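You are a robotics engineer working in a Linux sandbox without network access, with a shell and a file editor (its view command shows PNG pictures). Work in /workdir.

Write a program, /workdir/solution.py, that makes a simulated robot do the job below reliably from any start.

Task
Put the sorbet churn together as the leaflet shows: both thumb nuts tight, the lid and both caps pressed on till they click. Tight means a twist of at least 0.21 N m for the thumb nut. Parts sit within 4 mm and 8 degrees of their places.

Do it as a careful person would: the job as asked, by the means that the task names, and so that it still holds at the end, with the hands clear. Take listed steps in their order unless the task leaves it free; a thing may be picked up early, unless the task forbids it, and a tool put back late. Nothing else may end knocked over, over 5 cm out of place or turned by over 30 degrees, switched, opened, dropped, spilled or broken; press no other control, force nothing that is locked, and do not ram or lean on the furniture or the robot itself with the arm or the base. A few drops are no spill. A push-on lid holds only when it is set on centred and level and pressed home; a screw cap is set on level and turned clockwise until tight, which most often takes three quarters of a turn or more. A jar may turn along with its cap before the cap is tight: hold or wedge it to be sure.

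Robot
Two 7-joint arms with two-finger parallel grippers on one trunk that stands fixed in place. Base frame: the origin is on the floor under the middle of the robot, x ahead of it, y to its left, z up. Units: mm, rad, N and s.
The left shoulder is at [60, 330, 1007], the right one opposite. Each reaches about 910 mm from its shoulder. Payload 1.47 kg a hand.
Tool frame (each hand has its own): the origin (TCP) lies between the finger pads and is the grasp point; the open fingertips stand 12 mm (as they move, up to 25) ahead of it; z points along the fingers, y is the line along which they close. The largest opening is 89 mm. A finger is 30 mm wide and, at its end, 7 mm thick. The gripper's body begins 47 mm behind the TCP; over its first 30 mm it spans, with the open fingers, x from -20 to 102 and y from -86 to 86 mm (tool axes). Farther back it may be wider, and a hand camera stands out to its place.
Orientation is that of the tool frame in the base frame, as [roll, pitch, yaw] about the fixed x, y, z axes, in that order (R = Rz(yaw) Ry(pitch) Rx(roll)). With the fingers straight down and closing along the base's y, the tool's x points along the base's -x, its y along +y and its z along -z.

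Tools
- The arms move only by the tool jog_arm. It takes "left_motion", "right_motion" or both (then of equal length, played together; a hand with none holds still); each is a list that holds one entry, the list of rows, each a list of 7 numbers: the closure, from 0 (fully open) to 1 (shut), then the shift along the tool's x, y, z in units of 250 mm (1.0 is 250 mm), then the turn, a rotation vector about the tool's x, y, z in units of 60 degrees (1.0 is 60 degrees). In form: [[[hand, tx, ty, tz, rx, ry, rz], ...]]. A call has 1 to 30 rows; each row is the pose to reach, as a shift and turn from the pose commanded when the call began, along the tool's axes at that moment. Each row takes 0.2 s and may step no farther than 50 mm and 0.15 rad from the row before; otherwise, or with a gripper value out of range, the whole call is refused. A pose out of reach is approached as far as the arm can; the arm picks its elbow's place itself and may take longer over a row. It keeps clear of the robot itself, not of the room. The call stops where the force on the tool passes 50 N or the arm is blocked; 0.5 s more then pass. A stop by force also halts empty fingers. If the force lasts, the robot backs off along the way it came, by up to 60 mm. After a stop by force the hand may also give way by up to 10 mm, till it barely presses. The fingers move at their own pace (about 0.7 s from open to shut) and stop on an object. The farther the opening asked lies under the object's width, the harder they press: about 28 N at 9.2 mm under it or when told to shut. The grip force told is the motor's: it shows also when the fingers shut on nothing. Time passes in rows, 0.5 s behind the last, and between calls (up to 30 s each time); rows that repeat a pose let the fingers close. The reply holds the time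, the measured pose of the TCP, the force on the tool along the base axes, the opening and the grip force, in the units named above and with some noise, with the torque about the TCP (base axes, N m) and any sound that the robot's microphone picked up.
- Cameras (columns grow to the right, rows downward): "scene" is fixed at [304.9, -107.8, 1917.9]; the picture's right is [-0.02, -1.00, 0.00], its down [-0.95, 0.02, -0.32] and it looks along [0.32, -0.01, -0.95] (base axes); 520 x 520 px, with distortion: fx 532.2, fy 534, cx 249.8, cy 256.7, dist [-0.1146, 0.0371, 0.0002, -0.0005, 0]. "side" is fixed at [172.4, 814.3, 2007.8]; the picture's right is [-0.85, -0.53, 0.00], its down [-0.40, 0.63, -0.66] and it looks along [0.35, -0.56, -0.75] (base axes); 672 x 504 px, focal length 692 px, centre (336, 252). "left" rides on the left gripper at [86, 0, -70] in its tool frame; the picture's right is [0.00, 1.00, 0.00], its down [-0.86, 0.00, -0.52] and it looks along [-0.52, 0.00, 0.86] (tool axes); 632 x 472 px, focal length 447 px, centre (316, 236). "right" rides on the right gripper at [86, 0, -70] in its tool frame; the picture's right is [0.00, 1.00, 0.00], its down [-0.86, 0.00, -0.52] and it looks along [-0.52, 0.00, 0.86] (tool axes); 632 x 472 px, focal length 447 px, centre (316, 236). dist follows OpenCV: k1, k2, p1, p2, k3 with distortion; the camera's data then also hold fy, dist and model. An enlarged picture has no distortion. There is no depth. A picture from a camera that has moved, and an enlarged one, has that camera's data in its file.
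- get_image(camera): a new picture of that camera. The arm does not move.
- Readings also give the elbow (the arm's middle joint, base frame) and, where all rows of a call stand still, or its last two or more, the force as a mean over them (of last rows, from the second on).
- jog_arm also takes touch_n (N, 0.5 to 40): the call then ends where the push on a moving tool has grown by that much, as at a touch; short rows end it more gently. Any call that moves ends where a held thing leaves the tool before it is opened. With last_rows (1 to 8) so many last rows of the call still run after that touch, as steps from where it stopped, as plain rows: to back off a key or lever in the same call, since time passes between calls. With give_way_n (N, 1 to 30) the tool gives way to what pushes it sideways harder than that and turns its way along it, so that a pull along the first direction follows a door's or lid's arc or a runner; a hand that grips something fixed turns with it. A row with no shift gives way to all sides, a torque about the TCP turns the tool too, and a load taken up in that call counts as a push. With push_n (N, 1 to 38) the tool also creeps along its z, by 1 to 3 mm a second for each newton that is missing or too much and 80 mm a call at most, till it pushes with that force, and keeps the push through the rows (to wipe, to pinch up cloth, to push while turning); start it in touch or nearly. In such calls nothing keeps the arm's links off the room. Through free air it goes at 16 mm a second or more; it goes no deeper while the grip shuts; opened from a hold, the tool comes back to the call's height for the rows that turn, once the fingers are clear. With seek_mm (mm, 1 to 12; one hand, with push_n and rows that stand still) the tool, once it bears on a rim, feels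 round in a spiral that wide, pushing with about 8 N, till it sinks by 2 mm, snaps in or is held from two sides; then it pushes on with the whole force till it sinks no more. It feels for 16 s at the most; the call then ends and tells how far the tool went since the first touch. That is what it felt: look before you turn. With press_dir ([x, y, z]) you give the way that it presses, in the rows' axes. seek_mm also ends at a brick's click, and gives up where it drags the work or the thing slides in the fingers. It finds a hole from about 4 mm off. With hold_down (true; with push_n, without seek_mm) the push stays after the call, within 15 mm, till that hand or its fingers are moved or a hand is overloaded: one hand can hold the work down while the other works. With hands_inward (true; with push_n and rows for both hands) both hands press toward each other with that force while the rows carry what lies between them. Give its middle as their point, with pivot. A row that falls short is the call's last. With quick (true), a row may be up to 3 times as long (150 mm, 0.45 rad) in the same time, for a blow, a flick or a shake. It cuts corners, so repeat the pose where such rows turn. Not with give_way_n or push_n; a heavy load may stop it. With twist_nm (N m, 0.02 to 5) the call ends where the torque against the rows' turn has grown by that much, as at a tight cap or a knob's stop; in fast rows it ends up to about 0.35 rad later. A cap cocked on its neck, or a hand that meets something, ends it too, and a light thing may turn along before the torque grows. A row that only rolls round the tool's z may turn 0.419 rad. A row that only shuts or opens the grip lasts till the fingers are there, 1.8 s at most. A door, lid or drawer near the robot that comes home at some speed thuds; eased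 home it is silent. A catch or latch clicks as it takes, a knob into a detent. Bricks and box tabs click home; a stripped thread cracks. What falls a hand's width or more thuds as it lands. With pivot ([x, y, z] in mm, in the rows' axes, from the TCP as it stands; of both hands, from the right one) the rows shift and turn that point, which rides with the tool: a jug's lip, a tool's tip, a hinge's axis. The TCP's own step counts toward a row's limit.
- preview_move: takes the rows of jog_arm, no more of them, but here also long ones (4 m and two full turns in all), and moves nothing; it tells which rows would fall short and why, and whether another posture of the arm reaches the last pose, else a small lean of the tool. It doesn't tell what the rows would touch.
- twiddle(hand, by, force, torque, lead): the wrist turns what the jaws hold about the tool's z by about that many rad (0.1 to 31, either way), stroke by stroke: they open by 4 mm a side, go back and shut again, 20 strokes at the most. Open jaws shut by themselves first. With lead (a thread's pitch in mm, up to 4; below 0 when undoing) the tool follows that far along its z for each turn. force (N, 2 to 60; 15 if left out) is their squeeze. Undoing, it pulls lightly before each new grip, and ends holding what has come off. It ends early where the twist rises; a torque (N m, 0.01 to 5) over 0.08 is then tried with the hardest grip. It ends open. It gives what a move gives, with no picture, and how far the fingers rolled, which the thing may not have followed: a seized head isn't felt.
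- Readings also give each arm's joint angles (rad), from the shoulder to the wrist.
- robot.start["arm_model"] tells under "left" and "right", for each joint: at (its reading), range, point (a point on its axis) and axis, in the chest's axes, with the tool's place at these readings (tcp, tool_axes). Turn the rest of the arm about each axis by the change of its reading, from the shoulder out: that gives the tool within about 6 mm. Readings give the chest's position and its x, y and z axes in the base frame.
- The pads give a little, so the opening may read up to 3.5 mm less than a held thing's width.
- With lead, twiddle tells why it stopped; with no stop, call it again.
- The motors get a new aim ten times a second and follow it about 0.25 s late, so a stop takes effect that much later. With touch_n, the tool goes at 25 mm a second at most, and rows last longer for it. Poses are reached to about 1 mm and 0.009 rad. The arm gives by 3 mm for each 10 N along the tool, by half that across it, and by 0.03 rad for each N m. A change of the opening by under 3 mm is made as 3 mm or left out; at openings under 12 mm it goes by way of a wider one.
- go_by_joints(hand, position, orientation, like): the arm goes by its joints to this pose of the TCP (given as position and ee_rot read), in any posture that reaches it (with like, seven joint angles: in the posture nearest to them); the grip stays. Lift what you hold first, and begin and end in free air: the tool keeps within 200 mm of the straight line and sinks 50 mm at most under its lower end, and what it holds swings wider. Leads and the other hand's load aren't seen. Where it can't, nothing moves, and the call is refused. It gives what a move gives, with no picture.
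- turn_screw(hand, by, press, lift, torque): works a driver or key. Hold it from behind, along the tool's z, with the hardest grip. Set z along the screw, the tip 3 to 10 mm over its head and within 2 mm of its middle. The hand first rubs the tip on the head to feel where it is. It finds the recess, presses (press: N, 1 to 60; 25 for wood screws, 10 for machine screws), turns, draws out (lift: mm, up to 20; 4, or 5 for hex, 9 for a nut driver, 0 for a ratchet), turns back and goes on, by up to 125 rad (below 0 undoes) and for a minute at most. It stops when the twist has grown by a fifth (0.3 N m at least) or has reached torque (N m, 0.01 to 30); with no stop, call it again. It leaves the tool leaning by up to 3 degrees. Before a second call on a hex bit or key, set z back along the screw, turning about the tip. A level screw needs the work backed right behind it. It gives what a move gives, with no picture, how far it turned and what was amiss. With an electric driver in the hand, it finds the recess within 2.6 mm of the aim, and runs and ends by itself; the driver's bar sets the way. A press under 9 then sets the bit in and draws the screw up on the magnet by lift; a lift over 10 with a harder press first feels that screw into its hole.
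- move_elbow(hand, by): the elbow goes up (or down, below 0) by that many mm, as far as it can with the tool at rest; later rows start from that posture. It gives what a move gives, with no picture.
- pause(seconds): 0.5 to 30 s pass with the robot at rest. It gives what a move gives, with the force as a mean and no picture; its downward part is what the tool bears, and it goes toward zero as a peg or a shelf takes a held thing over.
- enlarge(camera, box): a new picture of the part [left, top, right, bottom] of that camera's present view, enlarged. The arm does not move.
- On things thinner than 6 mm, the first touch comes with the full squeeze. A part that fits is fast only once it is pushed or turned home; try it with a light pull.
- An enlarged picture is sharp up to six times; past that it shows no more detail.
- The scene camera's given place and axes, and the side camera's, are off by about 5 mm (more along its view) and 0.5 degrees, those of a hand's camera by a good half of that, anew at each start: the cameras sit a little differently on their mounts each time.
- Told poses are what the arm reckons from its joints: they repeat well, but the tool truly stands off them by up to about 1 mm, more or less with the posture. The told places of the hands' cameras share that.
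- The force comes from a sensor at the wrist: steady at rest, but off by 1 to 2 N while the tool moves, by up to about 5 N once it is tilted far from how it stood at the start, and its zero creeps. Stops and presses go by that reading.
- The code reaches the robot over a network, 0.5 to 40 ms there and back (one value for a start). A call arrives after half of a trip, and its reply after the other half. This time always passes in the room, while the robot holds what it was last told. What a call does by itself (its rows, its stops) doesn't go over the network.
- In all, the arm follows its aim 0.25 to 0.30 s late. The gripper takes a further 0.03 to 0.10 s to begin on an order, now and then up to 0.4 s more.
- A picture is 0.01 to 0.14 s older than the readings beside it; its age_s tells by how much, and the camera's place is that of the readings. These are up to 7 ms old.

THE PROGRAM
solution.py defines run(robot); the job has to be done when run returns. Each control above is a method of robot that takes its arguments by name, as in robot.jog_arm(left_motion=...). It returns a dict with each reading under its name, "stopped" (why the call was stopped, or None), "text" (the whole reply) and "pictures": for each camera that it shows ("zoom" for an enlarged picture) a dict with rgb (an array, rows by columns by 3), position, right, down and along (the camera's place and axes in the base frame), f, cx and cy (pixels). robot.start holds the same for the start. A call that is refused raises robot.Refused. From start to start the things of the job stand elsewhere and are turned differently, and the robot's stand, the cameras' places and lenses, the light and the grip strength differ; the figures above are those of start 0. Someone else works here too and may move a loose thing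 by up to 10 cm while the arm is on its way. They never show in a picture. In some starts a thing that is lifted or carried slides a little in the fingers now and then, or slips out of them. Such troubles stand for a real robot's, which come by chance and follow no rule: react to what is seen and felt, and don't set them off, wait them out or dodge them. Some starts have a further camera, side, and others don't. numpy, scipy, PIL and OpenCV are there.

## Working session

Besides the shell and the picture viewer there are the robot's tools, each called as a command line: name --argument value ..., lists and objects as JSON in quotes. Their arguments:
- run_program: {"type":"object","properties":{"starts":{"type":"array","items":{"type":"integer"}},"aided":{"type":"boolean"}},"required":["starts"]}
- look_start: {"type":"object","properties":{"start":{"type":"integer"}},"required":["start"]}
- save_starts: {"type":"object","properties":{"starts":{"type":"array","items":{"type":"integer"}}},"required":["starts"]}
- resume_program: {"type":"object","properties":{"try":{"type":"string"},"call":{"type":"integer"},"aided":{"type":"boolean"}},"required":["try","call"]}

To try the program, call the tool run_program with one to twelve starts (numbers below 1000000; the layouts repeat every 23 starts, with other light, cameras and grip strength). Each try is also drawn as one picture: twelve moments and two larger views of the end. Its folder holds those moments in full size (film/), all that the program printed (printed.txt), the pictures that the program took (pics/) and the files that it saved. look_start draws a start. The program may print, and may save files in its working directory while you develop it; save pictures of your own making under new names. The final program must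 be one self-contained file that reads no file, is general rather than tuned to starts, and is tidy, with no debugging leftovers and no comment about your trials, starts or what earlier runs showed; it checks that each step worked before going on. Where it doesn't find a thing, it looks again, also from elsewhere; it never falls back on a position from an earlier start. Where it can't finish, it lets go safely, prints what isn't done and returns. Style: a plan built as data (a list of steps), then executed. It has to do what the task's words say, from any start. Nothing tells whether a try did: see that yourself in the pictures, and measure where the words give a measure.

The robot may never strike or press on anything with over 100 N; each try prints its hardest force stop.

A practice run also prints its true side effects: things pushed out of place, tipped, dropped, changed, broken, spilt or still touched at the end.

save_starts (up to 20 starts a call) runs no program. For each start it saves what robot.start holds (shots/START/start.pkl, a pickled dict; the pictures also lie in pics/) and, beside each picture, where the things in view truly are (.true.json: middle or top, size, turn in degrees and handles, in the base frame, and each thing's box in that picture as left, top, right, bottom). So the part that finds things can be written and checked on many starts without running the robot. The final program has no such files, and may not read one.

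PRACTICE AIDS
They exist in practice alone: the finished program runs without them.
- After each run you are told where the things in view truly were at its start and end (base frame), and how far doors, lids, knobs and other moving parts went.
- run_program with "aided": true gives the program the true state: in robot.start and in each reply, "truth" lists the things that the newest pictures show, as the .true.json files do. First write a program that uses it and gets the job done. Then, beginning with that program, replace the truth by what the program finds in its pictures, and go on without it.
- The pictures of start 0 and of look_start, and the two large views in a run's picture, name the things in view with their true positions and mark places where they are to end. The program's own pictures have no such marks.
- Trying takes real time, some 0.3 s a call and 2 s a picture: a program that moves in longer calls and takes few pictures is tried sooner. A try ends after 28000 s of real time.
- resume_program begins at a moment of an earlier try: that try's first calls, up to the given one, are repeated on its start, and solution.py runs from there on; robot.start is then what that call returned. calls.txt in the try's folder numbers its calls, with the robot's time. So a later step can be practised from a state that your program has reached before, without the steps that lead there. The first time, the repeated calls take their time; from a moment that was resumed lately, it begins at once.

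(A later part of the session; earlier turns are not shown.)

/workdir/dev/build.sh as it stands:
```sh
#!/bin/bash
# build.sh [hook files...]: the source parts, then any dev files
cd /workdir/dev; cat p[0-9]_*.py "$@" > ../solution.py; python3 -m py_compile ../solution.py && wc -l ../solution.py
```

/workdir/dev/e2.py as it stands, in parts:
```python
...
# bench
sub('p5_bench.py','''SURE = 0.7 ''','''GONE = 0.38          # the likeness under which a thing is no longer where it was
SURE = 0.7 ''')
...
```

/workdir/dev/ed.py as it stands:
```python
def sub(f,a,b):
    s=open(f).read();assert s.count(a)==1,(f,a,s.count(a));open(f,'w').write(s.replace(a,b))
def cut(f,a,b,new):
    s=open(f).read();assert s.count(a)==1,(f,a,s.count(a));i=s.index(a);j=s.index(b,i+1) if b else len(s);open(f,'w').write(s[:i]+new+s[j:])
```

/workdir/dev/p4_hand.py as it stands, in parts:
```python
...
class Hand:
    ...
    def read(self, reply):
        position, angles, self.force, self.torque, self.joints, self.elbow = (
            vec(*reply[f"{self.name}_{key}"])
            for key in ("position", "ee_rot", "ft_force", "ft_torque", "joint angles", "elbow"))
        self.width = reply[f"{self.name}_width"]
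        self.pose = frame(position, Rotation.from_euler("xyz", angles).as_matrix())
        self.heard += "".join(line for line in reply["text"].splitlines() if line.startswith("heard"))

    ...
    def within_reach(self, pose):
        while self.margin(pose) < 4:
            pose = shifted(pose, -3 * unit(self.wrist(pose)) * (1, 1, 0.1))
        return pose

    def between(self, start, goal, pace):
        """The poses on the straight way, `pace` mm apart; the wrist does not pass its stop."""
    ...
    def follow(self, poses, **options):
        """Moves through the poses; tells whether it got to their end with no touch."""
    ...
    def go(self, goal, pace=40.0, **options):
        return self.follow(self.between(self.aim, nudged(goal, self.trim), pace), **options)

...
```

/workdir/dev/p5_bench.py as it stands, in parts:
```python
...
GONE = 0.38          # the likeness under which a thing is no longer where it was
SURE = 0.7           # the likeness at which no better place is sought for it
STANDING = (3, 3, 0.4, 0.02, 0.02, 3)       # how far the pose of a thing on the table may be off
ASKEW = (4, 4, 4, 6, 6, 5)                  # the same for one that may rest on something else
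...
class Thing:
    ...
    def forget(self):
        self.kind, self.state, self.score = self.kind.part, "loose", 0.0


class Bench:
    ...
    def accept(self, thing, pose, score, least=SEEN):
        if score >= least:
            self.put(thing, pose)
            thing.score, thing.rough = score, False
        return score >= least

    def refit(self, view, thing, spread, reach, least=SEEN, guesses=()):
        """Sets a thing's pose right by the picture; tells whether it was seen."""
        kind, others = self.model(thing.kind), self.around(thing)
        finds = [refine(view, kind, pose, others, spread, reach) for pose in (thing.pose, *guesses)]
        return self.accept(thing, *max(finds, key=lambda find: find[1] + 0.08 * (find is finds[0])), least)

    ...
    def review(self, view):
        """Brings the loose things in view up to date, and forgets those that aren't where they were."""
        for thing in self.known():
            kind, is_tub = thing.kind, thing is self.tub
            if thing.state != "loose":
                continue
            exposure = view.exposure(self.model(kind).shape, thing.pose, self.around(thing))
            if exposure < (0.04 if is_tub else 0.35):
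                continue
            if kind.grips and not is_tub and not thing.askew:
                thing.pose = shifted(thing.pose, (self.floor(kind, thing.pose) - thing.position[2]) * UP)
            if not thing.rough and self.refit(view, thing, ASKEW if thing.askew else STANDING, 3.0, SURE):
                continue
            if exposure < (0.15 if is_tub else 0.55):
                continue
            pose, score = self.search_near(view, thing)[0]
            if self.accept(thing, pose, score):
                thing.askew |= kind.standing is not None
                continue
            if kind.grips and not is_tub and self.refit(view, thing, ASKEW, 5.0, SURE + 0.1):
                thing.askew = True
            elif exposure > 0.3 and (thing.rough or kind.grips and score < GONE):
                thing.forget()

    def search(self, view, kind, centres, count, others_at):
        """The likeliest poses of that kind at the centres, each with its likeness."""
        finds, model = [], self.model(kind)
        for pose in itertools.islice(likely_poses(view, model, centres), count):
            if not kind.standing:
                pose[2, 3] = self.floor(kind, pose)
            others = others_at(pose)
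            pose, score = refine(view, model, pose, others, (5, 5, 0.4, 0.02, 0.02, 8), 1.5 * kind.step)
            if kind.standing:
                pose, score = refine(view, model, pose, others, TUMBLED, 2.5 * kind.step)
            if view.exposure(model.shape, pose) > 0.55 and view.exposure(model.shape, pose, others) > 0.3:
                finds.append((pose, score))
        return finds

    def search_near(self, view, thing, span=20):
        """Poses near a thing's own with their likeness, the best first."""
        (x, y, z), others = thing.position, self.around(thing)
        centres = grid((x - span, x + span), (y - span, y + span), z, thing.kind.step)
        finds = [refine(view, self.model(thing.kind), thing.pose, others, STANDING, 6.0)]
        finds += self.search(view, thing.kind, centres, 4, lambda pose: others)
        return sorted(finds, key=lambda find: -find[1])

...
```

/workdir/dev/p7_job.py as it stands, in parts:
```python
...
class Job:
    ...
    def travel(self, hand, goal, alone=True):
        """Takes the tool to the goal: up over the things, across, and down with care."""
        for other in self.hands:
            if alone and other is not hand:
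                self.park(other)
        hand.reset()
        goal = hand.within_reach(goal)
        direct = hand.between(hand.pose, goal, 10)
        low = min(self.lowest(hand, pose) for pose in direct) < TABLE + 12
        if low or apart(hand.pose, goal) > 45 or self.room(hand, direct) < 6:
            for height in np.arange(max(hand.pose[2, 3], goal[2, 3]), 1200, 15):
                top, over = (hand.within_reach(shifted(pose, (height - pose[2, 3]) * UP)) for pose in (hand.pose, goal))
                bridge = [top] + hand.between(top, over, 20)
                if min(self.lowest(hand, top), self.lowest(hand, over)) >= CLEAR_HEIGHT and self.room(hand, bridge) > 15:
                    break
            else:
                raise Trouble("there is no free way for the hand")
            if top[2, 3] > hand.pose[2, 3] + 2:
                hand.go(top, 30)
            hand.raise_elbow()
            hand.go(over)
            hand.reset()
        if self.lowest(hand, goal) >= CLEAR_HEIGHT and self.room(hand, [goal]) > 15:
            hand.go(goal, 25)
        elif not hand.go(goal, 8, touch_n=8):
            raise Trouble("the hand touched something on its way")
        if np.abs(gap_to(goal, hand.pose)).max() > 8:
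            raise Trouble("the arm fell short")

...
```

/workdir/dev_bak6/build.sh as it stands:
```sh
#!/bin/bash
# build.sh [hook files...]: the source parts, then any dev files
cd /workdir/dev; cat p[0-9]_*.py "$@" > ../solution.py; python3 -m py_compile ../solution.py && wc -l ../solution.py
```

```bash
cd /workdir/dev; sed -n 371,700p p7_job.py; cat hooks.py; cat hooks_t.py
```

```text
        else:
            raise Trouble(f"the {fit.kind.name} does not go in")
        part = hand.load
        self.release(hand, "fitted")
        seat = seat @ frame(rotation=spin((0, fit.droop, 0)))
        part.pose = frame((*part.position[:2], seat[2, 3]), seat[:3, :3])
        for look in (lambda: self.look(hand), lambda: self.look_down(part.position + (20, 0, 0), 400)):
            if self.bench.refit_part(look(), part, [seat]):
                return
        part.forget()
        raise Trouble(f"the {part.kind.name} is not in its seat")

    def reclaim(self, fit):
        """Looks whether a part that was lost near its seat has dropped into it."""
        for part in self.bench.things:
            if part.kind is fit.kind and not part.score and part.pose is not None \
                    and apart(part.pose, self.seats(fit)[0]) < 70:
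                view, others = self.look_down(self.seats(fit)[0][:3, 3] + (20, 0, 0), 400), self.bench.solids()
                finds = [refine(view, fit.kind, shifted(seat, height * UP), others, (1, 1, 2, 1, 1, 10), 3.0)
                         for seat in self.seats(fit)[::1 if fit.kind.period else 24] for height in (0, 4, 8)]
                pose, score = max(finds, key=lambda find: find[1])
                if score > SURE:
                    part.pose, part.score, part.state, part.rough = pose, score, "perched", False

    def viewpoint(self, hand, fit, gate):
        """A pose of the tool near the gate in which neither the fingers nor the load hide the peg under it."""
        over, options = shifted(gate, 15 * UP) @ inverse(hand.held), []
        peg = gate[:3, 3] + np.vstack([ring_of(fit.peg + 2, -3), ring_of(fit.peg + 2, -12)])
        steps = itertools.product((0, 12, 25, -25), (0, 18, -18, 34, -34, 50, -50)) if fit.peg else [(0, 0)]
        for back, aside in steps:
            stand, rise = shifted(over, aside * over[:3, 1] - (fit.back + back) * toward(yaw_of(over))), 0 * UP
            while self.room(hand, hand.between(shifted(stand, rise), shifted(over, rise), 12)) < 6:
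                rise += 5 * UP
            stand = shifted(stand, rise)
            cost = 30 * hand.blind(stand, peg).mean() + math.hypot(back, aside, rise[2]) / 10
            options.append((cost + min(hand.strain(stand), AWKWARD) / 3, stand))
        return min(options, key=lambda option: option[0])[1]

    def take_aim(self, hand, fit, lift):
        """Looks at the load and its place in one picture; gives the seat to go for."""
        for _ in range(3):
            seat, _ = self.planner.setting(hand, hand.load, hand.width, hand.held, self.seats(fit), lift)
            if seat is None:
                raise Trouble(f"the {fit.kind.name} can't be brought to its place")
            self.travel(hand, self.viewpoint(hand, fit, self.gates(fit, seat)[0]))
            view = self.look(hand)
            if not self.bench.tub.score:
                self.bench.seek(view, TUB)
                continue
            for guide in dict.fromkeys([guide for guide, _ in fit.gates] + [fit.on]):
                if guide is not TUB:
                    self.bench.refit_part(view, self.bench.fitted(guide))
            if fit.peg:
                guide, top = self.bench.fitted(fit.gates[0][0]), self.gates(fit, seat)[0][:3, 3] - 3 * UP
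                self.bench.put(guide, shifted(guide.pose, find_peg(view, fit.peg, top, self.bench.solids([guide]))))
            before, seat = seat, min(self.seats(fit), key=lambda pose: np.abs(gap_to(pose, seat)).max())
            if np.abs(gap_to(seat, before)).max() < 8:
                return seat
        raise Trouble("the tub is seen somewhere else each time")

    def insert(self, hand, fit, seat):
        """Brings the load down through the gates to its seat; tells whether it got there."""
        gates, tool = self.gates(fit, seat), inverse(hand.held)
        hand.reset()
        hand.heard = ""
        hand.go(shifted(gates[0] @ tool, max(12.0, self.height_over(hand, gates[0]) - 3) * UP), 10)
        idle = hand.force
        hand.descend(gates[0] @ tool, (8, 4))
        for gate in gates:
            if self.height_over(hand, gate) > 0.5 and not self.sink(hand, nudged(gate @ tool, hand.trim), gate, idle):
                return False
        beyond = shifted(hand.aim, -(self.height_over(hand, seat) + 7) * seat[:3, 2])
        if not self.sink(hand, beyond, seat, idle, fit.slack):
            return False
        for newtons in (12, 18, 24) if fit.click else ():
            hand.press(newtons)
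            if "snap" in hand.heard:
                break
        hand.relieve(idle)
        return "snap" in hand.heard or not fit.click

    @staticmethod
    def height_over(hand, goal):
        return (hand.pose @ hand.held - goal)[2, 3]

    def sink(self, hand, aim, goal, idle, slack=1.5):
        """Lowers the tool toward its aim, easing the load past edges; tells whether it reached the goal."""
        def there():
            return self.height_over(hand, goal) < slack or "snap" in hand.heard

        hand.follow(hand.between(hand.aim, aim, 2.0), touch_n=5)
        hops, edge = list(np.diff(HOPS, axis=0)), math.inf
        while not there():
            if self.height_over(hand, goal) < edge - 2:
                self.find_in_grip(hand, hand.look())
                edge = self.height_over(hand, goal)
                if not there():
                    hand.press(8)
                    hand.relieve(idle)
                if self.height_over(hand, goal) > edge - 1:
                    continue
            else:
                hand.relieve(idle)
                over = shifted(hand.aim, 2.5 * UP)
                if not hops or not hand.follow([over, over, shifted(over, hops.pop(0))], touch_n=6):
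                    return False
            if not there():
                hand.shift((aim - hand.aim)[2, 3] * goal[:3, 2], 1.5, touch_n=4)
        return True

    # Nuts

    def nut_on(self, hand):
        """The nut on the post on that hand's side, or None."""
        post = frame(post_of(self.bench.tub.pose, hand))
        return next((part for part in self.bench.churn() if part.kind is NUT and apart(part.pose, post) < 20), None)

    def straddle(self, hand, headings, lean, gap, alone=True):
        """Lowers the open jaws round the nut on that hand's side; gives the nut's height over the bar."""
        def tool(heading):
            return upright(*nut.position, heading + 90) @ hold_pose(NUT.grips[0], 0, 5.5, lean, 0)

        nut = self.nut_on(hand)
        if nut is None:
            raise Trouble("a thumb nut is missing from its post")
        heading = min(headings, key=lambda heading: hand.strain(tool(heading)) + headings.index(heading))
        for _ in range(2):
            self.travel(hand, shifted(tool(heading), 40 * UP), alone)
            hand.set_jaws(NUT.grips[0].width + 2 * gap)
            view = self.look(hand)
            post, others = post_of(self.bench.tub.pose, hand), self.bench.solids([nut])
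            pose, score = max((refine(view, NUT, frame(post + height * UP), others, (1, 1, 2, 1, 1, 0.01), 2.5)
                               for height in BAR_TOP + np.arange(0, 13, 3)), key=lambda find: find[1])
            if score >= SEEN or not alone:
                break
            self.look_down(post, 400)
            self.find(TUB)
        if score < 0.45:
            nut.forget()
            raise Trouble("the thumb nut is not on its post")
        nut.pose = frame(pose[:3, 3])
        hand.reset()
        hand.descend(tool(heading), (30, 22, 0))
        if hand.pose[2, 3] > tool(heading)[2, 3] + 3:
            raise Trouble("the fingers met the thumb nut")
        return pose[2, 3] - post[2] - BAR_TOP

    def mount_nut(self, side):
        """Sets a nut on its stud and spins it down until it bears on the bar."""
        hand, bore = self.hands[side], False
        tub = self.find(TUB)[0]
        if self.nut_on(hand) is None:
            x = apply(inverse(tub.pose), post_of(tub.pose, hand))[0]
            self.fit_part(Fit(NUT, TUB, (x, 0, 151.7), [(TUB, (x, 0, 159))], slack=2.3, peg=4.0))
        for _ in range(5):
            height = self.straddle(hand, [hand.azimuth(self.nut_on(hand).pose)], 0, 5)
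            if bore and height < 3:
                return
            reply = hand.call("twiddle", hand=hand.name, by=20.0, force=8.0, torque=0.07, lead=PITCH)
            bore = "twist" in reply["text"]
            hand.opening = hand.width
            hand.reset()
            hand.set_jaws(NUT.grips[0].width + 10)
            hand.shift(40 * UP, 15)
            hand.unwind()
        raise Trouble("the thumb nut does not run down")

    def twist(self, hand):
        """Turns the nut between the open jaws clockwise; tells whether it then bore the torque that is wanted."""
        start, firm = hand.aim, 0
        idle = np.mean([hand.call("pause", seconds=0.5)[f"{hand.name}_ft_torque"][2] for _ in range(4)])
        hand.set_jaws(0)
        for _ in range(24):
            hand.follow([nudged(hand.aim, vec(0, 0, 0, 0, 0, -4))])
            firm += hand.torque[2] - idle > TIGHT
            if firm == 3:
                break
        hand.set_jaws(NUT.grips[0].width + 10)
        hand.go(start)
        return firm == 3

    def tighten_nut(self, side):
        """Turns a nut tight while the other hand's open jaws keep the tub from turning along."""
        hand, helper = self.hands[side], self.hands[1 - side]
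        tub = self.find(TUB)[0]
        outward = bearing(post_of(tub.pose, helper) - tub.position)
        self.straddle(helper, [outward + turn for turn in (0, 15, -15, 30, -30, 45, -45)], -10, 2)
        self.straddle(hand, [hand.azimuth(frame(post_of(tub.pose, hand))) + 40], 0, 5, alone=False)
        if not any(self.twist(hand) for _ in range(3)):
            raise Trouble("the thumb nut does not get tight")
        for either in self.hands:
            either.shift(40 * UP, 15)

    def align_crank(self):
        """Swings the crank by its grip to lie along the bar, if it doesn't."""
        crank = self.bench.fitted(CRANK)
        for _ in range(3):
            seen = self.bench.refit_part(self.look_down(crank.position + (20, 0, 0), 420), crank)
            off = wrap(yaw_of(self.find(TUB)[0].pose) - yaw_of(crank.pose), 180)
            if not seen or abs(off) < 4.5:
                return
            pins = [apply(nudged(crank.pose, vec(0, 0, 0, 0, 0, turn)), (CRANK_THROW, 0, 9.5))
                    for turn in np.linspace(0, off, 12)]
            hold = hold_pose(HANDLE.grips[0], 90, 26, 12, 0)
            hand, yaw = min(itertools.product(self.hands, yaw_of(crank.pose) + off / 2 + vec(0, 180)),
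                            key=lambda pair: pair[0].strain(upright(*pins[0], pair[1]) @ hold))
            way = [upright(*pin, yaw) @ hold for pin in pins]
            self.travel(hand, shifted(way[0], 45 * UP))
            hand.set_jaws(44)
            hand.reset()
            if not hand.descend(way[0], (35, 0)):
                raise Trouble("the fingers met the wooden grip")
            hand.set_jaws(HANDLE.grips[0].width + 1.5)
            hand.follow([nudged(pose, hand.trim) for pose in way])
            hand.set_jaws(44)
            hand.shift(45 * UP, 15)
            self.bench.put(crank, nudged(crank.pose, vec(0, 0, 0, 0, 0, off)))

    # Trouble

    def recover(self):
        """Brings the hands back to rest, empty."""
        for hand in self.hands:
            hand.call("pause", seconds=1.5)
            hand.reset()
            if hand.load is self.bench.tub:
                self.release(hand, "loose")
            elif hand.load:
                self.set_down(hand, self.planner.free_spots(hand.load))
            elif not hand.resting:
                hand.set_jaws(hand.width + 4)
        for hand in self.hands:
            self.park(hand)
        for thing in self.bench.known():
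            thing.rough = thing.state == "loose"

    def finish(self):
        """Lowers any load until it is borne, lets go of it, and rests the hands."""
        for hand in self.hands:
            if hand.load:
                hand.reset()
                hand.shift((TABLE - self.lowest(hand, hand.pose)) * UP, 4, touch_n=4)
                self.release(hand, "loose")
            self.park(hand)


def pack_fit(yaw):
    x, y, _ = SLOT * toward(yaw)
    return Fit(PACK, TUB, (x, y, 14), [(TUB, (x, y, 87))], (yaw + 90,), slack=20.0)


OVER_PADDLE = PADDLE, (0, 0, 156)
OVER_PIN = CRANK, (CRANK_THROW, 0, 59)

PLAN = [
    ("find the things", Job.find_all),
    ("calibrate the hand cameras", Job.calibrate_cameras),
    ("look at the parts", Job.survey),
    ("draw the tub within reach", Job.draw_tub),
    ("check the hand cameras", Job.calibrate_cameras),
    ("canister into the tub", Job.fit_part,
     Fit(CANISTER, TUB, (0, 0, 14), [(TUB, (0, 0, 87))], slack=12.0)),
    *((f"freezer pack {number} into its slot", Job.fit_part, pack_fit(yaw))
      for number, yaw in enumerate((45, 315, 135, 225), 1)),
    ("paddle into the canister", Job.fit_part,
     Fit(PADDLE, TUB, (0, 0, 18), [(CANISTER, (0, 0, 103))], slack=12.0)),
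    ("lid pressed on", Job.fit_part,
     Fit(LID, TUB, (0, 0, 108), [OVER_PADDLE, (PADDLE, (0, 0, 141)), (CANISTER, (0, 0, 103))],
         back=58.0, click=True)),
    ("cross bar over the posts", Job.fit_part,
     Fit(BAR, TUB, (0, 0, 132), [OVER_PADDLE, (PADDLE, (0, 0, 142)), (TUB, (0, 0, 158))], peg=3.0)),
    ("left thumb nut onto its stud", Job.mount_nut, 0),
    ("right thumb nut onto its stud", Job.mount_nut, 1),
    ("right thumb nut tight", Job.tighten_nut, 1),
    ("left thumb nut tight", Job.tighten_nut, 0),
    ("crank onto the paddle", Job.fit_part,
     Fit(CRANK, PADDLE, (0, 0, 128.5), [OVER_PADDLE, (PADDLE, (0, 0, 145.5))], (0, 180),
         slack=3.0, peg=3.0, droop=2.0)),
    ("red cap pressed onto the hub", Job.fit_part,
     Fit(HUB_CAP, TUB, (0, 0, 162), [OVER_PADDLE], peg=3.0, click=True)),
    ("wooden grip onto the pin", Job.fit_part,
     Fit(HANDLE, CRANK, (CRANK_THROW, 0, 9.5), [OVER_PIN], peg=4.9)),
    ("green cap pressed onto the pin", Job.fit_part,
     Fit(GRIP_CAP, CRANK, (CRANK_THROW, 0, 46.3), [OVER_PIN], peg=4.9, click=True)),
    ("crank along the bar", Job.align_crank),
    ("hands clear", Job.finish),
]


def succeeds(name, action, *arguments):
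    try:
        action(*arguments)
        return True
    except Trouble as trouble:
        print(f"{name}: {trouble}")
        return False


def attempt(job, name, action, *arguments, tries=5):
    """Carries out one step, anew after each trouble; tells whether it is done."""
    for _ in range(tries):
        if succeeds(name, action, job, *arguments):
            return True
        if not any(succeeds("backing off", job.recover) for _ in range(2)):
            succeeds("letting go", job.finish)
    return False


def run(robot):
    job = Job(robot)
    for number, step in enumerate(PLAN):
        if not attempt(job, *step):
            attempt(job, *PLAN[-1])
            print("Not done:", "; ".join(name for name, *_ in PLAN[number:-1] or PLAN[-1:]))
            return
    print("The churn is put together.")


# ---- dev hooks (never part of the final program)
import pickle, time, traceback, copy
np.set_printoptions(precision=1,suppress=True,linewidth=200)
LOG=open('log.txt','w');NOW=[0.0,0,0];TRUTH=[[]];GF=[0];VIEWS=[];T0=time.time()
NAMES={'tub':'churn tub','canister':'steel canister','paddle':'churn paddle','lid':'canister lid','tray':'baking tray'}
def log(*a): print(f'{NOW[0]:5.0f} #{NOW[1]}',*a,file=LOG,flush=True)
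def terr(kind,pose):
    tt=[x for x in TRUTH[0] if x['name']==NAMES.get(kind.name,kind.name)]
    if not tt: return ''
    if kind.standing: kind,pose=kind.standing,pose@kind.rest
    c=apply(pose,(24.5 if kind is CRANK else 0,0,kind.top/2))
    x=min(tt,key=lambda x:np.linalg.norm(c-x['centre']))
    return f"err{c-x['centre']}"+(f" yaw{wrap(yaw_of(pose)-x['yaw'],kind.period):.1f}" if kind.period else '')+(f" T{x['tilt']}/{lean_of(pose):.0f}" if x['tilt'] else '')
class Spy:
    def __init__(s,robot): s.robot=robot;s.start=robot.start;s.Refused=robot.Refused
    def __getattr__(s,name):
        def f(**kw):
            r=getattr(s.robot,name)(**kw);NOW[1]+=1;NOW[2]+=name=='get_image';NOW[0]=r.get('time_s',NOW[0])
            GF[0]=max(r.get('left_grasp_force',0),r.get('right_grasp_force',0))
            if r.get('pictures') and 'truth' in r: TRUTH[0]=r['truth']
            ex=' | '.join(l for l in r['text'].split('\n') if l and not l.startswith(('left_','right_','time_s','chest','left joints','right joints','hardest','stops so')) and 'as was asked' not in l)
            if r.get('stopped') and 'as was asked' in r['stopped']:
                n='left' if 'left_motion' in kw else 'right';log('      touch',np.array(r[n+'_position']),np.array(r[n+'_ft_force']))
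            if ex and name!='get_image': log('      <',name,ex[:330])
            return r
        return f
def wrapm(cls,name,after):
    old=getattr(cls,name)
    def new(self,*a,**k):
        t=time.process_time();r=old(self,*a,**k);after(self,r,time.process_time()-t,*a,**k);return r
    setattr(cls,name,new)
def hp(p): return f'{p[:3,3]} h{yaw_of(p):.0f} t{math.degrees(math.asin(p[2,0])):.0f}'
def things(b,only=lambda t:True): return ' '.join(f"{t.kind.name[-5:]}:{t.score:.2f}{'r'*t.rough}"+(terr(t.kind,t.pose)[3:] if t.score else '') for t in b.things if t.kind is not RACK and only(t))
wrapm(Planner,'grasp',lambda s,r,dt,*a,**k:log('   plan',f'{dt:.1f}s',r and f"{r.hand.name} {hp(r.pose)} open{r.opening:.0f} at{vec(*r.grip.at)} margin{r.hand.margin(r.pose):.0f} berth{s.berth(r.hand,r.pose,r.opening,[r.thing]):.1f} score{r.thing.score:.2f} {terr(r.thing.kind,r.thing.pose)}"))
wrapm(Planner,'tub_spot',lambda s,r,dt:log('   spot',f'{dt:.1f}s',hp(s.bench.tub.pose),'->',r is not None and (hp(r),round(s.post_strain(r),1))))
wrapm(Job,'find_all',lambda s,r,dt:log('   ',f'{dt:.0f}s',things(s.bench),s.bench.sides))
wrapm(Job,'survey',lambda s,r,dt:dt>.3 and log('   ',f'{dt:.0f}s',things(s.bench)))
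wrapm(Job,'calibrate_cameras',lambda s,r,dt:log('   ',[gap_to(h.lens,LENS) for h in s.hands],things(s.bench,lambda t:t.kind is TUB)))
wrapm(Job,'grab',lambda s,r,dt,*a:r and log('   grabbed w',r.width,'f',r.force,r.joints))
wrapm(Job,'straddle',lambda s,r,dt,h,*a,**k:log('   straddle',h.name,f'height {r:.1f}',hp(h.pose),h.force,terr(NUT,s.nut_on(h).pose)))
def nuts(job,h):
    r=job.robot.robot.get_image(camera=h.name);NOW[1]+=1;NOW[2]+=1
    return [(t['name'][-3:],t['yaw']) for t in r.get('truth',[]) if t['name'] in ('thumb nut','churn tub')]
wrapm(Job,'twist',lambda s,r,dt,h:(log(f'      TWIST {r}',' '.join(TQ)),TQ.clear()))
TQ=[];import sys
wrapm(Hand,'follow',lambda s,r,dt,p,**k:sys._getframe(2).f_code.co_name=='twist' and TQ.append(f'{s.torque[2]*100:.0f}/{s.width:.0f}'))
wrapm(Job,'sink',lambda s,r,dt,h,aim,goal,idle,*a:log('   sink',r,'off',(h.pose@h.held-goal)[:3,3],'f',h.force-idle))
wrapm(Job,'insert',lambda s,r,dt,h,fit,seat:log('   insert',r,'off',(h.pose@h.held-seat)[:3,3],hp(h.pose),'w',h.width))
wrapm(Hand,'press',lambda s,r,dt,n,**k:log('      press',n,k,s.pose[:3,3],s.force))
wrapm(Bench,'seek',lambda s,r,dt,v,kind,rough=False:NOW[0]>40 and log('      seek',f'{dt:.0f}s',things(s,lambda t:t.kind.part is kind)))
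_refit=Bench.refit
def refit(s,view,thing,spread,reach,least=SEEN,guesses=()):
    before=thing.pose;r=_refit(s,view,thing,spread,reach,least,guesses);pose,score=thing.pose,thing.score*r
    if thing.state=='fitted' or (thing is s.tub and (not r or np.abs(gap_to(pose,before)).max()>1)): log('      refit',thing.kind.name,f'{score:.2f}','by',gap_to(pose,before),terr(thing.kind,pose))
    return r
Bench.refit=refit
_peg=find_peg
def find_peg(*a):
    r=_peg(*a);log('      peg',r);return r
_fig=Job.find_in_grip
def fig(s,hand,view,*a):
    b=hand.held;state=snapshot(s);_fig(s,hand,view,*a);k=hand.load.kind;R=spin((0,0,yaw_of(hand.pose)))
    log('   in grip'+'0'*len(a),f'{likeness(view,k,hand.load.pose,s.bench.solids([hand.load])):.2f}','by',(gap_to(hand.pose@hand.held,hand.pose@b).reshape(2,3)@R).ravel(),terr(k,hand.load.pose))
    if sys._getframe(1).f_code.co_name!='look': VIEWS.append(dict(call=NOW[1],pic=NOW[2],hand=hand.name,pose=hand.pose,width=hand.width,before=state,after=snapshot(s),truth=TRUTH[0]))
Job.find_in_grip=fig
_look=Job.look
def look(s,hand):
    known=s.bench.known();state=snapshot(s);view=_look(s,hand)
    lost=[t.kind.name for t in known if not t.score]
    if lost: log('      LOST',lost)
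    VIEWS.append(dict(call=NOW[1],pic=NOW[2],hand=hand.name,pose=hand.pose,width=hand.width,before=state,after=snapshot(s),truth=TRUTH[0]))
    return view
Job.look=look
def kname(k): return k.name+(str(FALLEN.index(k)) if k.standing else '')
wrapm(Bench,'examine',lambda s,r,dt,v,f:log('      EXAMINE',f'{dt:.0f}s',kname(f.kind),f'{f.score:.2f}',r,[round(likeness(x,f.kind,f.pose,s.solids(s.rivals(f))),2) for x in v],f.position,f.askew,terr(f.kind,f.pose)))
wrapm(Job,'set_down',lambda s,r,dt,h,spots:log('   set down',hp(h.pose),h.joints))
def snapshot(job):
    return dict(things=[(kname(t.kind),t.pose,t.score,t.state,t.rough,t.askew) for t in job.bench.things],sides=job.bench.sides,at=job.calibrated_at,
      hands=[(h.lens,h.opening,h.resting,job.bench.things.index(h.load) if h.load else None,h.held,h.load_width) for h in job.hands])
def restore(job,d):
    K={kname(k):k for k in PARTS+FALLEN+(TRAY,LEAFLET,RACK)};b=job.bench
    b.things[:]=[Thing(K[n],*r) for n,*r in d['things']];b.tub=b.things[0];b.sides=d['sides'];job.calibrated_at=d['at']
    for h,(h.lens,h.opening,h.resting,i,h.held,h.load_width) in zip(job.hands,d['hands']): h.load=None if i is None else b.things[i]
STATES={};_attempt=attempt
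def attempt(job,name,action,*a,**k):
    STATES[NOW[1]]=(name,snapshot(job));log(name.upper(),f'(real {time.time()-T0:.0f}s cpu {time.process_time():.0f})');return _attempt(job,name,getattr(Job,action.__name__),*a,**k)
_init=Trouble.__init__
def init(s,*a): _init(s,*a);log('   TROUBLE',*a)
Trouble.__init__=init
_run=run
RESUME=globals().get('RESUME')
def run(robot):
    try:
        if RESUME:
            name,d=pickle.load(open(f'/workdir/runs/{RESUME[0]}/dev.pkl','rb'))['states'][RESUME[1]] if isinstance(RESUME,tuple) else pickle.loads(RESUME)
            NOW[1]=CALL0;job=Job.__new__(Job);robot.start.setdefault('pictures',{}).update(scene=None);job.__init__(Spy(robot));restore(job,d)
            for step in PLAN[[p[0] for p in PLAN].index(name):]:
                if not attempt(job,*step): print('Not done',step[0]);break
        else: _run(Spy(robot))
    finally:
        log('END',f'(real {time.time()-T0:.0f}s cpu {time.process_time():.0f})');pickle.dump(dict(views=VIEWS,states=STATES),open('dev.pkl','wb'))

# ---- test plans
def drop(job,kind,share,tip):
    tub=job.bench.tub
    goals=lambda:kind.alike(upright(*tub.position[:2],900))
    hand=job.pick(kind,goals,10);thing=hand.load
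    if tip:
        for lean in (48,):
            spots=job.planner.free_spots(replace(thing,kind=CANISTER),lambda s:hand.strain(tool_pose(s[:3,3]+90*UP,hand.azimuth(s)+70*hand.side,lean))<15)
            p=spots[0][:3,3];goal=tool_pose(p,hand.azimuth(spots[0])+70*hand.side,lean+18)
            goal=shifted(goal,(TABLE+22-job.lowest(hand,goal))*UP)
        job.travel(hand,goal);hand.load=None;hand.set_jaws(OPEN);hand.shift(90*UP)
    else:
        seat,_=job.planner.setting(hand,thing,hand.width,hand.held,goals(),10)
        top=hand.within_reach(shifted(hand.pose,(CLEAR_HEIGHT+5-job.lowest(hand,hand.pose))*UP));hand.go(top,30)
        over=seat@inverse(hand.held);over[2,3]=top[2,3]
        way=hand.between(hand.aim,hand.within_reach(over),40)[:30];k=int(len(way)*share);way=way[:k+3]
        rows=[vec(1-(hand.width+5)/OPEN if i>=k else 1,*s[:3,3]/250,*turn_of(s[:3,:3])/60).tolist() for i,s in enumerate(inverse(hand.aim)@p for p in way)]
        hand.load=None;hand.opening=hand.width+5
        hand.call('jog_arm',**{hand.name+'_motion':[rows]});hand.reset()
    thing.forget();thing.pose=upright(*(hand.pose@hand.held)[:3,3])
    job.recover();tell(job,kind,'DROPPED')
def tell(job,kind,word):
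    for h in job.hands: job.park(h)
    job.robot.get_image(camera='scene')
    log(word,[(np.array(x['centre']),x['tilt']) for x in TRUTH[0] if x['name']==NAMES.get(kind.name,kind.name)])
def right_it(job,kind):
    job.survey()
    for thing in job.find(kind):
        if thing.kind.standing: job.stand_up(thing)
    tell(job,kind,'RIGHTED')
Job.drop=drop;Job.right_it=right_it
_run2=run
def run(robot):
    global PLAN,attempt
    x=[t for t in robot.start['truth'] if t['name']=='churn tub'][0]['centre']
    rng=np.random.default_rng(int(x[0]));P=PLAN
    d=lambda k,tip,lo=.3,hi=.9:(f'drop {k.name}',Job.drop,k,rng.uniform(lo,hi),tip)
    if int(x[0])%2: PLAN=P[:4]+[d(CANISTER,0,.2,.5),P[5],d(PACK,0),P[6],d(CRANK,1),('right crank',Job.right_it,CRANK),P[-1]]
    else: PLAN=P[:4]+[P[5],d(PACK,0),P[6],d(PACK,0),P[7],d(HANDLE,1),('right grip',Job.right_it,HANDLE),P[-1]]
    _a=attempt
    def attempt(job,*a): _a(job,*a,tries=1 if a[0].startswith('drop') else 3);return True
    _run2(robot)
```

```bash
cd /workdir/dev; ./build.sh hooks.py; cat f3.py; cat load.py; cat rp.py; cat o5.py; cat ed.py; ls ../runs | tail -20
```

```text
2267 ../solution.py
exec(open('rp.py').read())
class R: start=start(0)
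CASES=[('025_start92',266),('025_start94',174),('025_start94',334),('025_start98',268),('025_start98',329),('025_start99',152),('025_start100',380),('025_start103',114),('025_start103',272)]
hp=lambda p:f'{p[:3,3].round()} h{yaw_of(p):.0f} t{math.degrees(math.asin(p[2,0])):.0f}'
def case(run,call):
    D=dev(run);v=next(v for v in D['views'] if v['call']>call);b=bench(v['before'])
    job=Job(R);job.bench=job.planner.bench=b
    return job,[t for t in b.known() if t.kind.standing]
if __name__=='__main__':
  for run,call in CASES:
    job,things=case(run,call);P=job.planner
    for thing in things:
        t0=time.time();st=P.standing_spots(thing);fs=P.free_spots(thing)
        g=P.grasp([thing],[upright(*thing.position[:2],900,yaw_of(thing.pose))],0)
        best=max((P.berth(h,a@hold_pose(*hold),hold[0].width+6,[thing]),hp(a@hold_pose(*hold))) for hold in P.holds(thing.kind) for a in thing.kind.alike(thing.pose) for h in job.hands if h.strain(a@hold_pose(*hold))<AWKWARD)
        print(run[9:],call,thing.kind.name,hp(thing.pose),'stand',{tuple(s[:2,3].astype(int).tolist()) for s in st},'free',len(fs),'grasp',g and hp(g.pose),'best berth',round(best[0],1),best[1],f'{time.time()-t0:.0f}s',flush=True)
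import pickle,sys,json,time,glob
for f in sorted(glob.glob('/workdir/dev/p[0-9]_*.py')): exec(compile(open(f).read(),f,'exec'))
from PIL import Image
np.set_printoptions(precision=2,suppress=True,linewidth=170)
def overlay(view,items,k=1):
    im=cv2.resize((np.clip(view.rgb,0,1)*255).astype(np.uint8),None,fx=k,fy=k,interpolation=cv2.INTER_CUBIC)
    for shape,pose,*o in items:
        i,px,n=view.trace(shape,pose,*o)
        for p in px: cv2.circle(im,tuple(int(round(v)) for v in ((p+.5)*k-.5)*16),int(16*.8),(255,0,255),-1,cv2.LINE_AA,4)
    return im
def sheet(ims,out,cols=3,scale=1):
    h=max(i.shape[0] for i in ims);w=max(i.shape[1] for i in ims);rows=-(-len(ims)//cols)
    M=np.zeros((h*rows,w*cols,3),np.uint8)
    for k,i in enumerate(ims): M[k//cols*h:k//cols*h+i.shape[0],k%cols*w:k%cols*w+i.shape[1]]=i
    if scale!=1: M=cv2.resize(M,None,fx=scale,fy=scale,interpolation=cv2.INTER_AREA)
    Image.fromarray(M).save(out)
def start(s): return pickle.load(open(f'/workdir/shots/{s}/start.pkl','rb'))
def true(s,cam='scene'): return json.load(open(f'/workdir/shots/{s}/pics/000_{cam}.true.json'))['things']
exec(open('/workdir/dev/load.py').read())
import os
K={k.name+(str(FALLEN.index(k)) if k.standing else ''):k for k in PARTS+FALLEN+(TRAY,LEAFLET,RACK)}
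def pics(run): return [f for f in sorted(glob.glob(f'/workdir/runs/{run}/pics/*.png'),key=lambda f:int(os.path.basename(f).split('_')[0])) if not os.path.basename(f).startswith('000')]
def picture(f):
    d=json.load(open(f[:-4]+'.json'));d['rgb']=np.array(Image.open(f).convert('RGB'));return d
def dev(run): return pickle.load(open(f'/workdir/runs/{run}/dev.pkl','rb'))
def bench(d):
    b=Bench();b.things[:]=[Thing(K[n],*r) for n,*r in d['things']];b.tub=b.things[0];b.sides=d['sides'];return b
def replay(run,call,D=None):
    D=D or dev(run);v=min(D['views'],key=lambda v:abs(v['call']-call));i=int(v['hand']=='right')
    view=View(picture(pics(run)[v['pic']-1]),[s.placed(v['pose']) for s in gripper_solids(v['width'])[:6]])
    view.pose=v['pose']@v['after']['hands'][i][0]
    return view,bench(v['before']),bench(v['after']),v
def show(view,b,k=1): return overlay(view,[(t.kind.shape,t.pose,b.solids([t])) for t in b.things if t.score and t.kind is not RACK],k)
exec(open('/workdir/dev/load.py').read())
NAMES={'churn tub':TUB,'steel canister':CANISTER,'churn paddle':PADDLE,'canister lid':LID,'baking tray':TRAY,**{k.name:k for k in PARTS}}
def hp(p): return f'h{yaw_of(p):.0f} t{math.degrees(math.asin(p[2,0])):.0f}'
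def truejob(s):
    class Rb: start=start(s)
    job=Job(Rb);b=job.bench;T=true(s)
    for x in T:
        k=NAMES[x['name']]
        if k is TRAY: continue
        t=[t for t in b.things if t.kind is k and not t.score][0];t.pose=upright(*x['centre'][:2],x['foot_top_z'][0],x['yaw']);t.score=1;t.rough=False
        if k is CRANK: t.pose=t.pose@frame((-24.5,0,0))
    tr=[t for t in b.things if t.kind is TRAY];bar=b.known(BAR)[0].pose;can=b.known(CANISTER)[0].pose
    red=b.known(HUB_CAP)[0].pose
    tr[0].pose=red@frame((-118,-22,-4));tr[1].pose=can@frame((-60,-48,-4))
    for t in tr: t.score=1;t.rough=False
    b.things+=[Thing(RACK,p.pose,1,'fixed',False) for p in b.known(PACK)]
    sp=b.outline()[:,0,1];b.sides=sp.min()-85,sp.max()+120
    return job
if __name__=='__main__':
  for s in map(int,sys.argv[1:]):
    job=truejob(s);b=job.bench;P=job.planner;t0=time.time();out=[]
    spot=P.tub_spot()
    if spot is not None:
        g=P.grasp([b.tub],[spot],0);out.append(f"tub{b.tub.position[:2].round()}{yaw_of(b.tub.pose):.0f}>{spot[:2,3].round()}{yaw_of(spot):.0f} s{P.post_strain(spot):.0f} {g and g.hand.name[0]+hp(g.pose)}");b.tub.pose=spot
    b.tub.pose=min(TUB.alike(b.tub.pose),key=lambda p:abs(wrap(yaw_of(p)-90)))
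    for name,act,*a in PLAN:
        if act is not Job.fit_part: continue
        fit=a[0];seats=job.seats(fit);lift=(job.gates(fit,seats[0])[0]-seats[0])[2,3]+15;t1=time.time()
        g=P.grasp(job.find(fit.kind),seats,lift)
        if g is None:
            out.append(fit.kind.name[-4:]+':NONE');th=job.find(fit.kind)[0];th.pose=seats[0];th.state='fitted';continue
        seat,c=P.setting(g.hand,g.thing,g.grip.width,g.held,seats,lift)
        out.append(f"{fit.kind.name[-4:]}:{g.hand.name[0]}{hp(g.pose)} m{g.hand.margin(g.pose):.0f}"+(f" b{bb:.0f}" if (bb:=P.berth(g.pose,g.opening,[g.thing]))<6 else '')+(f" C{c:.0f}" if c>14 else '')+(f" [{time.time()-t1:.0f}s]" if time.time()-t1>3 else ''))
        g.thing.pose=seat;g.thing.state='fitted'
    print(s,' | '.join(out))
def sub(f,a,b):
    s=open(f).read();assert s.count(a)==1,(f,a,s.count(a));open(f,'w').write(s.replace(a,b))
def cut(f,a,b,new):
    s=open(f).read();assert s.count(a)==1,(f,a,s.count(a));i=s.index(a);j=s.index(b,i+1) if b else len(s);open(f,'w').write(s[:i]+new+s[j:])
023_start51
023_start57
024_start47
024_start52
024_start54
024_start56
024_start58
024_start59
024_start62
024_start63
024_start69
024_start71
024_start73
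024_start78
025_start100
025_start103
025_start92
025_start94
025_start98
025_start99
```

```bash
cd /workdir/dev; grep -h -E "DROPPED|TROUBLE|EXAMINE" ../runs/025_start*/log.txt | cut -c1-230 | head -60; ls ../runs/025_start94 ../runs/025_start94/film | head -30
```

```text
  281 #130 DROPPED [(array([ 649., -142.,  786.]), 12), (array([ 630., -272.,  790.]), 0), (array([ 622., -322.,  790.]), 0), (array([ 614., -371.,  790.]), 0)]
  502 #263    TROUBLE the freezer pack does not go in
  702 #354 DROPPED [(array([ 726., -137.,  786.]), 0), (array([623.,  12., 800.]), 0), (array([ 589., -127.,  753.]), 90), (array([ 614., -371.,  790.]), 0)]
  778 #380       EXAMINE 1s freezer pack0 0.94 True [0.99, 0.85, 0.95] [ 587.7 -129.1  747.3] True err[0.1 0.8 0.5] yaw-0.5 T90/89
  778 #380    TROUBLE the freezer pack can't be gripped where it stands
  829 #401    TROUBLE the freezer pack can't be gripped where it stands
  896 #422    TROUBLE the freezer pack can't be gripped where it stands
  189 #72 DROPPED [(array([ 791., -118.,  780.]), 90)]
  316 #114       EXAMINE 3s canister1 0.82 True [0.77, 0.6, 0.52] [ 790.1 -118.2  740. ] False err[-0.9 -0.2  0. ] T90/90
  353 #134    TROUBLE the arm fell short
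  359 #137    TROUBLE the arm fell short
  365 #140    TROUBLE the arm fell short
  382 #146    TROUBLE the canister can't be gripped where it stands
  504 #185       EXAMINE 3s canister1 0.71 False [0.71, 0.56, 0.5] [ 731.9 -129.8  736.2] True err[-2.8  1.  -3.9] T90/94
  578 #209       EXAMINE 3s canister1 0.91 False [0.75, 0.3, 0.07] [ 476.5 -260.2  748.5] True err[-272.9 -128.     6.5] T90/91
  608 #222       EXAMINE 2s canister1 0.77 False [0.63, 0.28, 0.64] [ 937.2 -148.3  732.3] True err[199.4  -3.4  -9.6] T90/95
  642 #236       EXAMINE 3s canister1 0.82 True [0.69, 0.61, 0.65] [ 737.1 -132.7  740. ] False err[0.1 0.3 0. ] T90/90
  740 #272    TROUBLE the canister can't be gripped where it stands
  808 #306 DROPPED [(array([ 648., -378.,  790.]), 0), (array([ 669., -423.,  790.]), 0), (array([ 690., -469.,  790.]), 0), (array([ 593., -102.,  798.]), 26)]
 1000 #393    TROUBLE the hand touched something on its way
 1143 #449       EXAMINE 2s canister1 0.76 True [0.73, 0.65, 0.71] [ 706.8 -190.3  737. ] True err[-0.4 -0.5 -2. ] T90/90
  228 #98 DROPPED [(array([ 772., -387.,  798.]), 6)]
  390 #141    TROUBLE the fingers met something beside the canister
  564 #228 DROPPED [(array([ 646., -319.,  790.]), 9), (array([ 643., -359.,  790.]), 9), (array([ 621., -414.,  787.]), 65), (array([ 570., -244.,  754.]), 80)]
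  644 #258       EXAMINE 1s freezer pack0 0.96 True [0.96, 0.58, 0.96] [ 570.  -244.   746.9] True err[-1.1  0.8 -0.2] yaw-0.7 T80/83
  662 #266    TROUBLE the freezer pack can't be gripped where it stands
  726 #289    TROUBLE the freezer pack can't be gripped where it stands
  801 #316    TROUBLE the freezer pack can't be gripped where it stands
  290 #136 DROPPED [(array([ 613., -257.,  790.]), 0), (array([ 613., -307.,  790.]), 0), (array([ 614., -357.,  790.]), 0), (array([ 612., -164.,  747.]), 90)]
  381 #174       EXAMINE 1s freezer pack0 0.96 True [1.0, 0.89, 0.87] [ 612.1 -165.2  740.4] True err[-0.1 -0.6  0.4] yaw-0.4 T90/90
  381 #174    TROUBLE the freezer pack can't be gripped where it stands
  438 #199    TROUBLE the freezer pack can't be gripped where it stands
  492 #224    TROUBLE the freezer pack can't be gripped where it stands
  531 #241       EXAMINE 1s freezer pack0 0.96 True [0.95, 0.83, 0.74] [ 614.1 -162.7  739.2] True err[-0.  -0.5 -1.4] yaw1.7 T90/86
  577 #270 DROPPED [(array([ 717., -243.,  757.]), 91), (array([ 613., -307.,  790.]), 0), (array([ 614., -357.,  790.]), 0), (array([ 611., -164.,  747.]), 90)]
  618 #295    TROUBLE the freezer pack can't be gripped where it stands
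  744 #334       EXAMINE 1s freezer pack0 0.94 True [0.93, 0.95, 0.76] [ 717.2 -243.2  750.1] True err[-0.1 -0.   0.1] yaw0.1 T91/91
  744 #334    TROUBLE the freezer pack can't be gripped where it stands
  799 #359    TROUBLE the freezer pack can't be gripped where it stands
  872 #387    TROUBLE stopped in row 21 (left hand): the arm was blocked (hand on something outside); the commanded pose is now the measured one
  301 #140 DROPPED [(array([ 641., -285.,  790.]), 0), (array([ 662., -330.,  790.]), 0), (array([ 683., -375.,  790.]), 0), (array([ 660., -163.,  786.]), 0)]
  469 #218 DROPPED [(array([ 643., -289.,  790.]), 9), (array([ 652., -247.,  764.]), 90), (array([603.,  14., 800.]), 0), (array([ 705., -139.,  747.]), 90)]
  551 #248       EXAMINE 1s freezer pack0 1.00 True [0.88, 0.57, 0.94] [ 705.3 -138.3  740. ] False err[0.7 0.9 0. ] yaw0.3 T90/90
  561 #256       EXAMINE 1s freezer pack0 0.78 False [1.0, 0.27, np.float64(0.55)] [ 652.6 -246.   743.9] True err[  2.1  -1.9 -13.9] yaw3.7 T90/94
  581 #268       EXAMINE 1s freezer pack0 0.88 False [1.0, 0.57, np.float64(0.1)] [ 652.  -246.7  742.3] True err[  1.3  -1.5 -15. ] yaw1.3 T90/91
  581 #268    TROUBLE the freezer pack can't be gripped where it stands
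  682 #306       EXAMINE 1s freezer pack0 0.99 True [0.64, 0.76, 0.65] [ 705.2 -138.9  740. ] False err[0.6 0.3 0. ] yaw0.1 T90/90
  710 #321       EXAMINE 1s freezer pack0 0.99 True [1.0, 0.19, 1.0] [ 705.  -137.3  739.3] True err[ 0.6  1.5 -0.7] yaw0.7 T90/90
  721 #329       EXAMINE 1s freezer pack0 0.82 True [1.0, 0.81, 0.43] [ 653.3 -249.6  756.6] True err[-0.5  2.3 -2.8] yaw0.5 T90/90
  721 #329    TROUBLE the freezer pack can't be gripped where it stands
  776 #356    TROUBLE the freezer pack can't be gripped where it stands
  168 #60    TROUBLE the fingers met something beside the tub
  287 #126 DROPPED [(array([ 690., -254.,  789.]), 82)]
  369 #152       EXAMINE 3s canister1 0.87 True [0.82, 0.85, 0.45] [ 686.4 -250.8  748.9] True err[-0.4 -0.4 -0.4] T82/83
  369 #152    TROUBLE the canister can't be gripped where it stands
  419 #173    TROUBLE the canister can't be gripped where it stands
  487 #194    TROUBLE the canister can't be gripped where it stands
  574 #228 DROPPED [(array([ 605., -302.,  790.]), 0), (array([ 616., -350.,  790.]), 0), (array([ 625., -400.,  790.]), 0), (array([ 646., -266.,  765.]), 82)]
  745 #309 DROPPED [(array([657., 223., 772.]), 0)]
../runs/025_start94:
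calls.txt
dev.pkl
film
film.png
log.txt
pics
printed.txt
solution.py

../runs/025_start94/film:
00_0s.png
01_46s.png
02_86s.png
03_111s.png
04_175s.png
05_243s.png
06_290s.png
07_423s.png
08_529s.png
09_650s.png
10_912s.png
11_943s.png
```

View /workdir/start0/pics/000_scene.png

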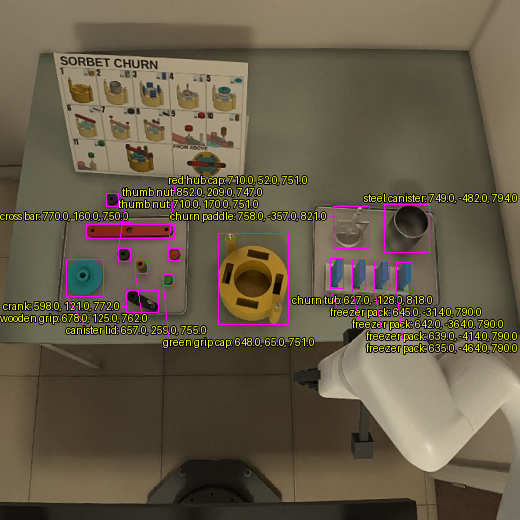

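```bash
cd /workdir/dev; cp -r ../dev ../dev_bak7 2>/dev/null; cat > t.py <<'E'
exec(open('ed.py').read())
sub('p7_job.py','''            hand.go(over)
''','''            hand.follow([hand.within_reach(pose) for pose in hand.between(hand.aim, over, 35)])
''')
cut('p5_bench.py','''            if not thing.rough and self.refit(view, thing, ASKEW if thing.askew''','''    def search(self''','''            spread = ASKEW if thing.askew and not kind.standing else STANDING
            if not thing.rough and self.refit(view, thing, spread, 3.0, SURE) or exposure < (0.15 if is_tub else 0.55):
                continue
            if kind.standing:
                if not self.refit(view, thing, STANDING, 6.0, 0.5):
                    thing.forget()
                continue
            pose, score = self.search_near(view, thing)[0]
            if self.accept(thing, pose, score):
                continue
            if kind.grips and not is_tub and self.refit(view, thing, ASKEW, 5.0, SURE + 0.1):
                thing.askew = True
            elif exposure > 0.3 and (thing.rough or kind.grips and score < GONE):
                thing.forget()

''')
E
python3 t.py; ./build.sh hooks.py
```

```text
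2269 ../solution.py
```

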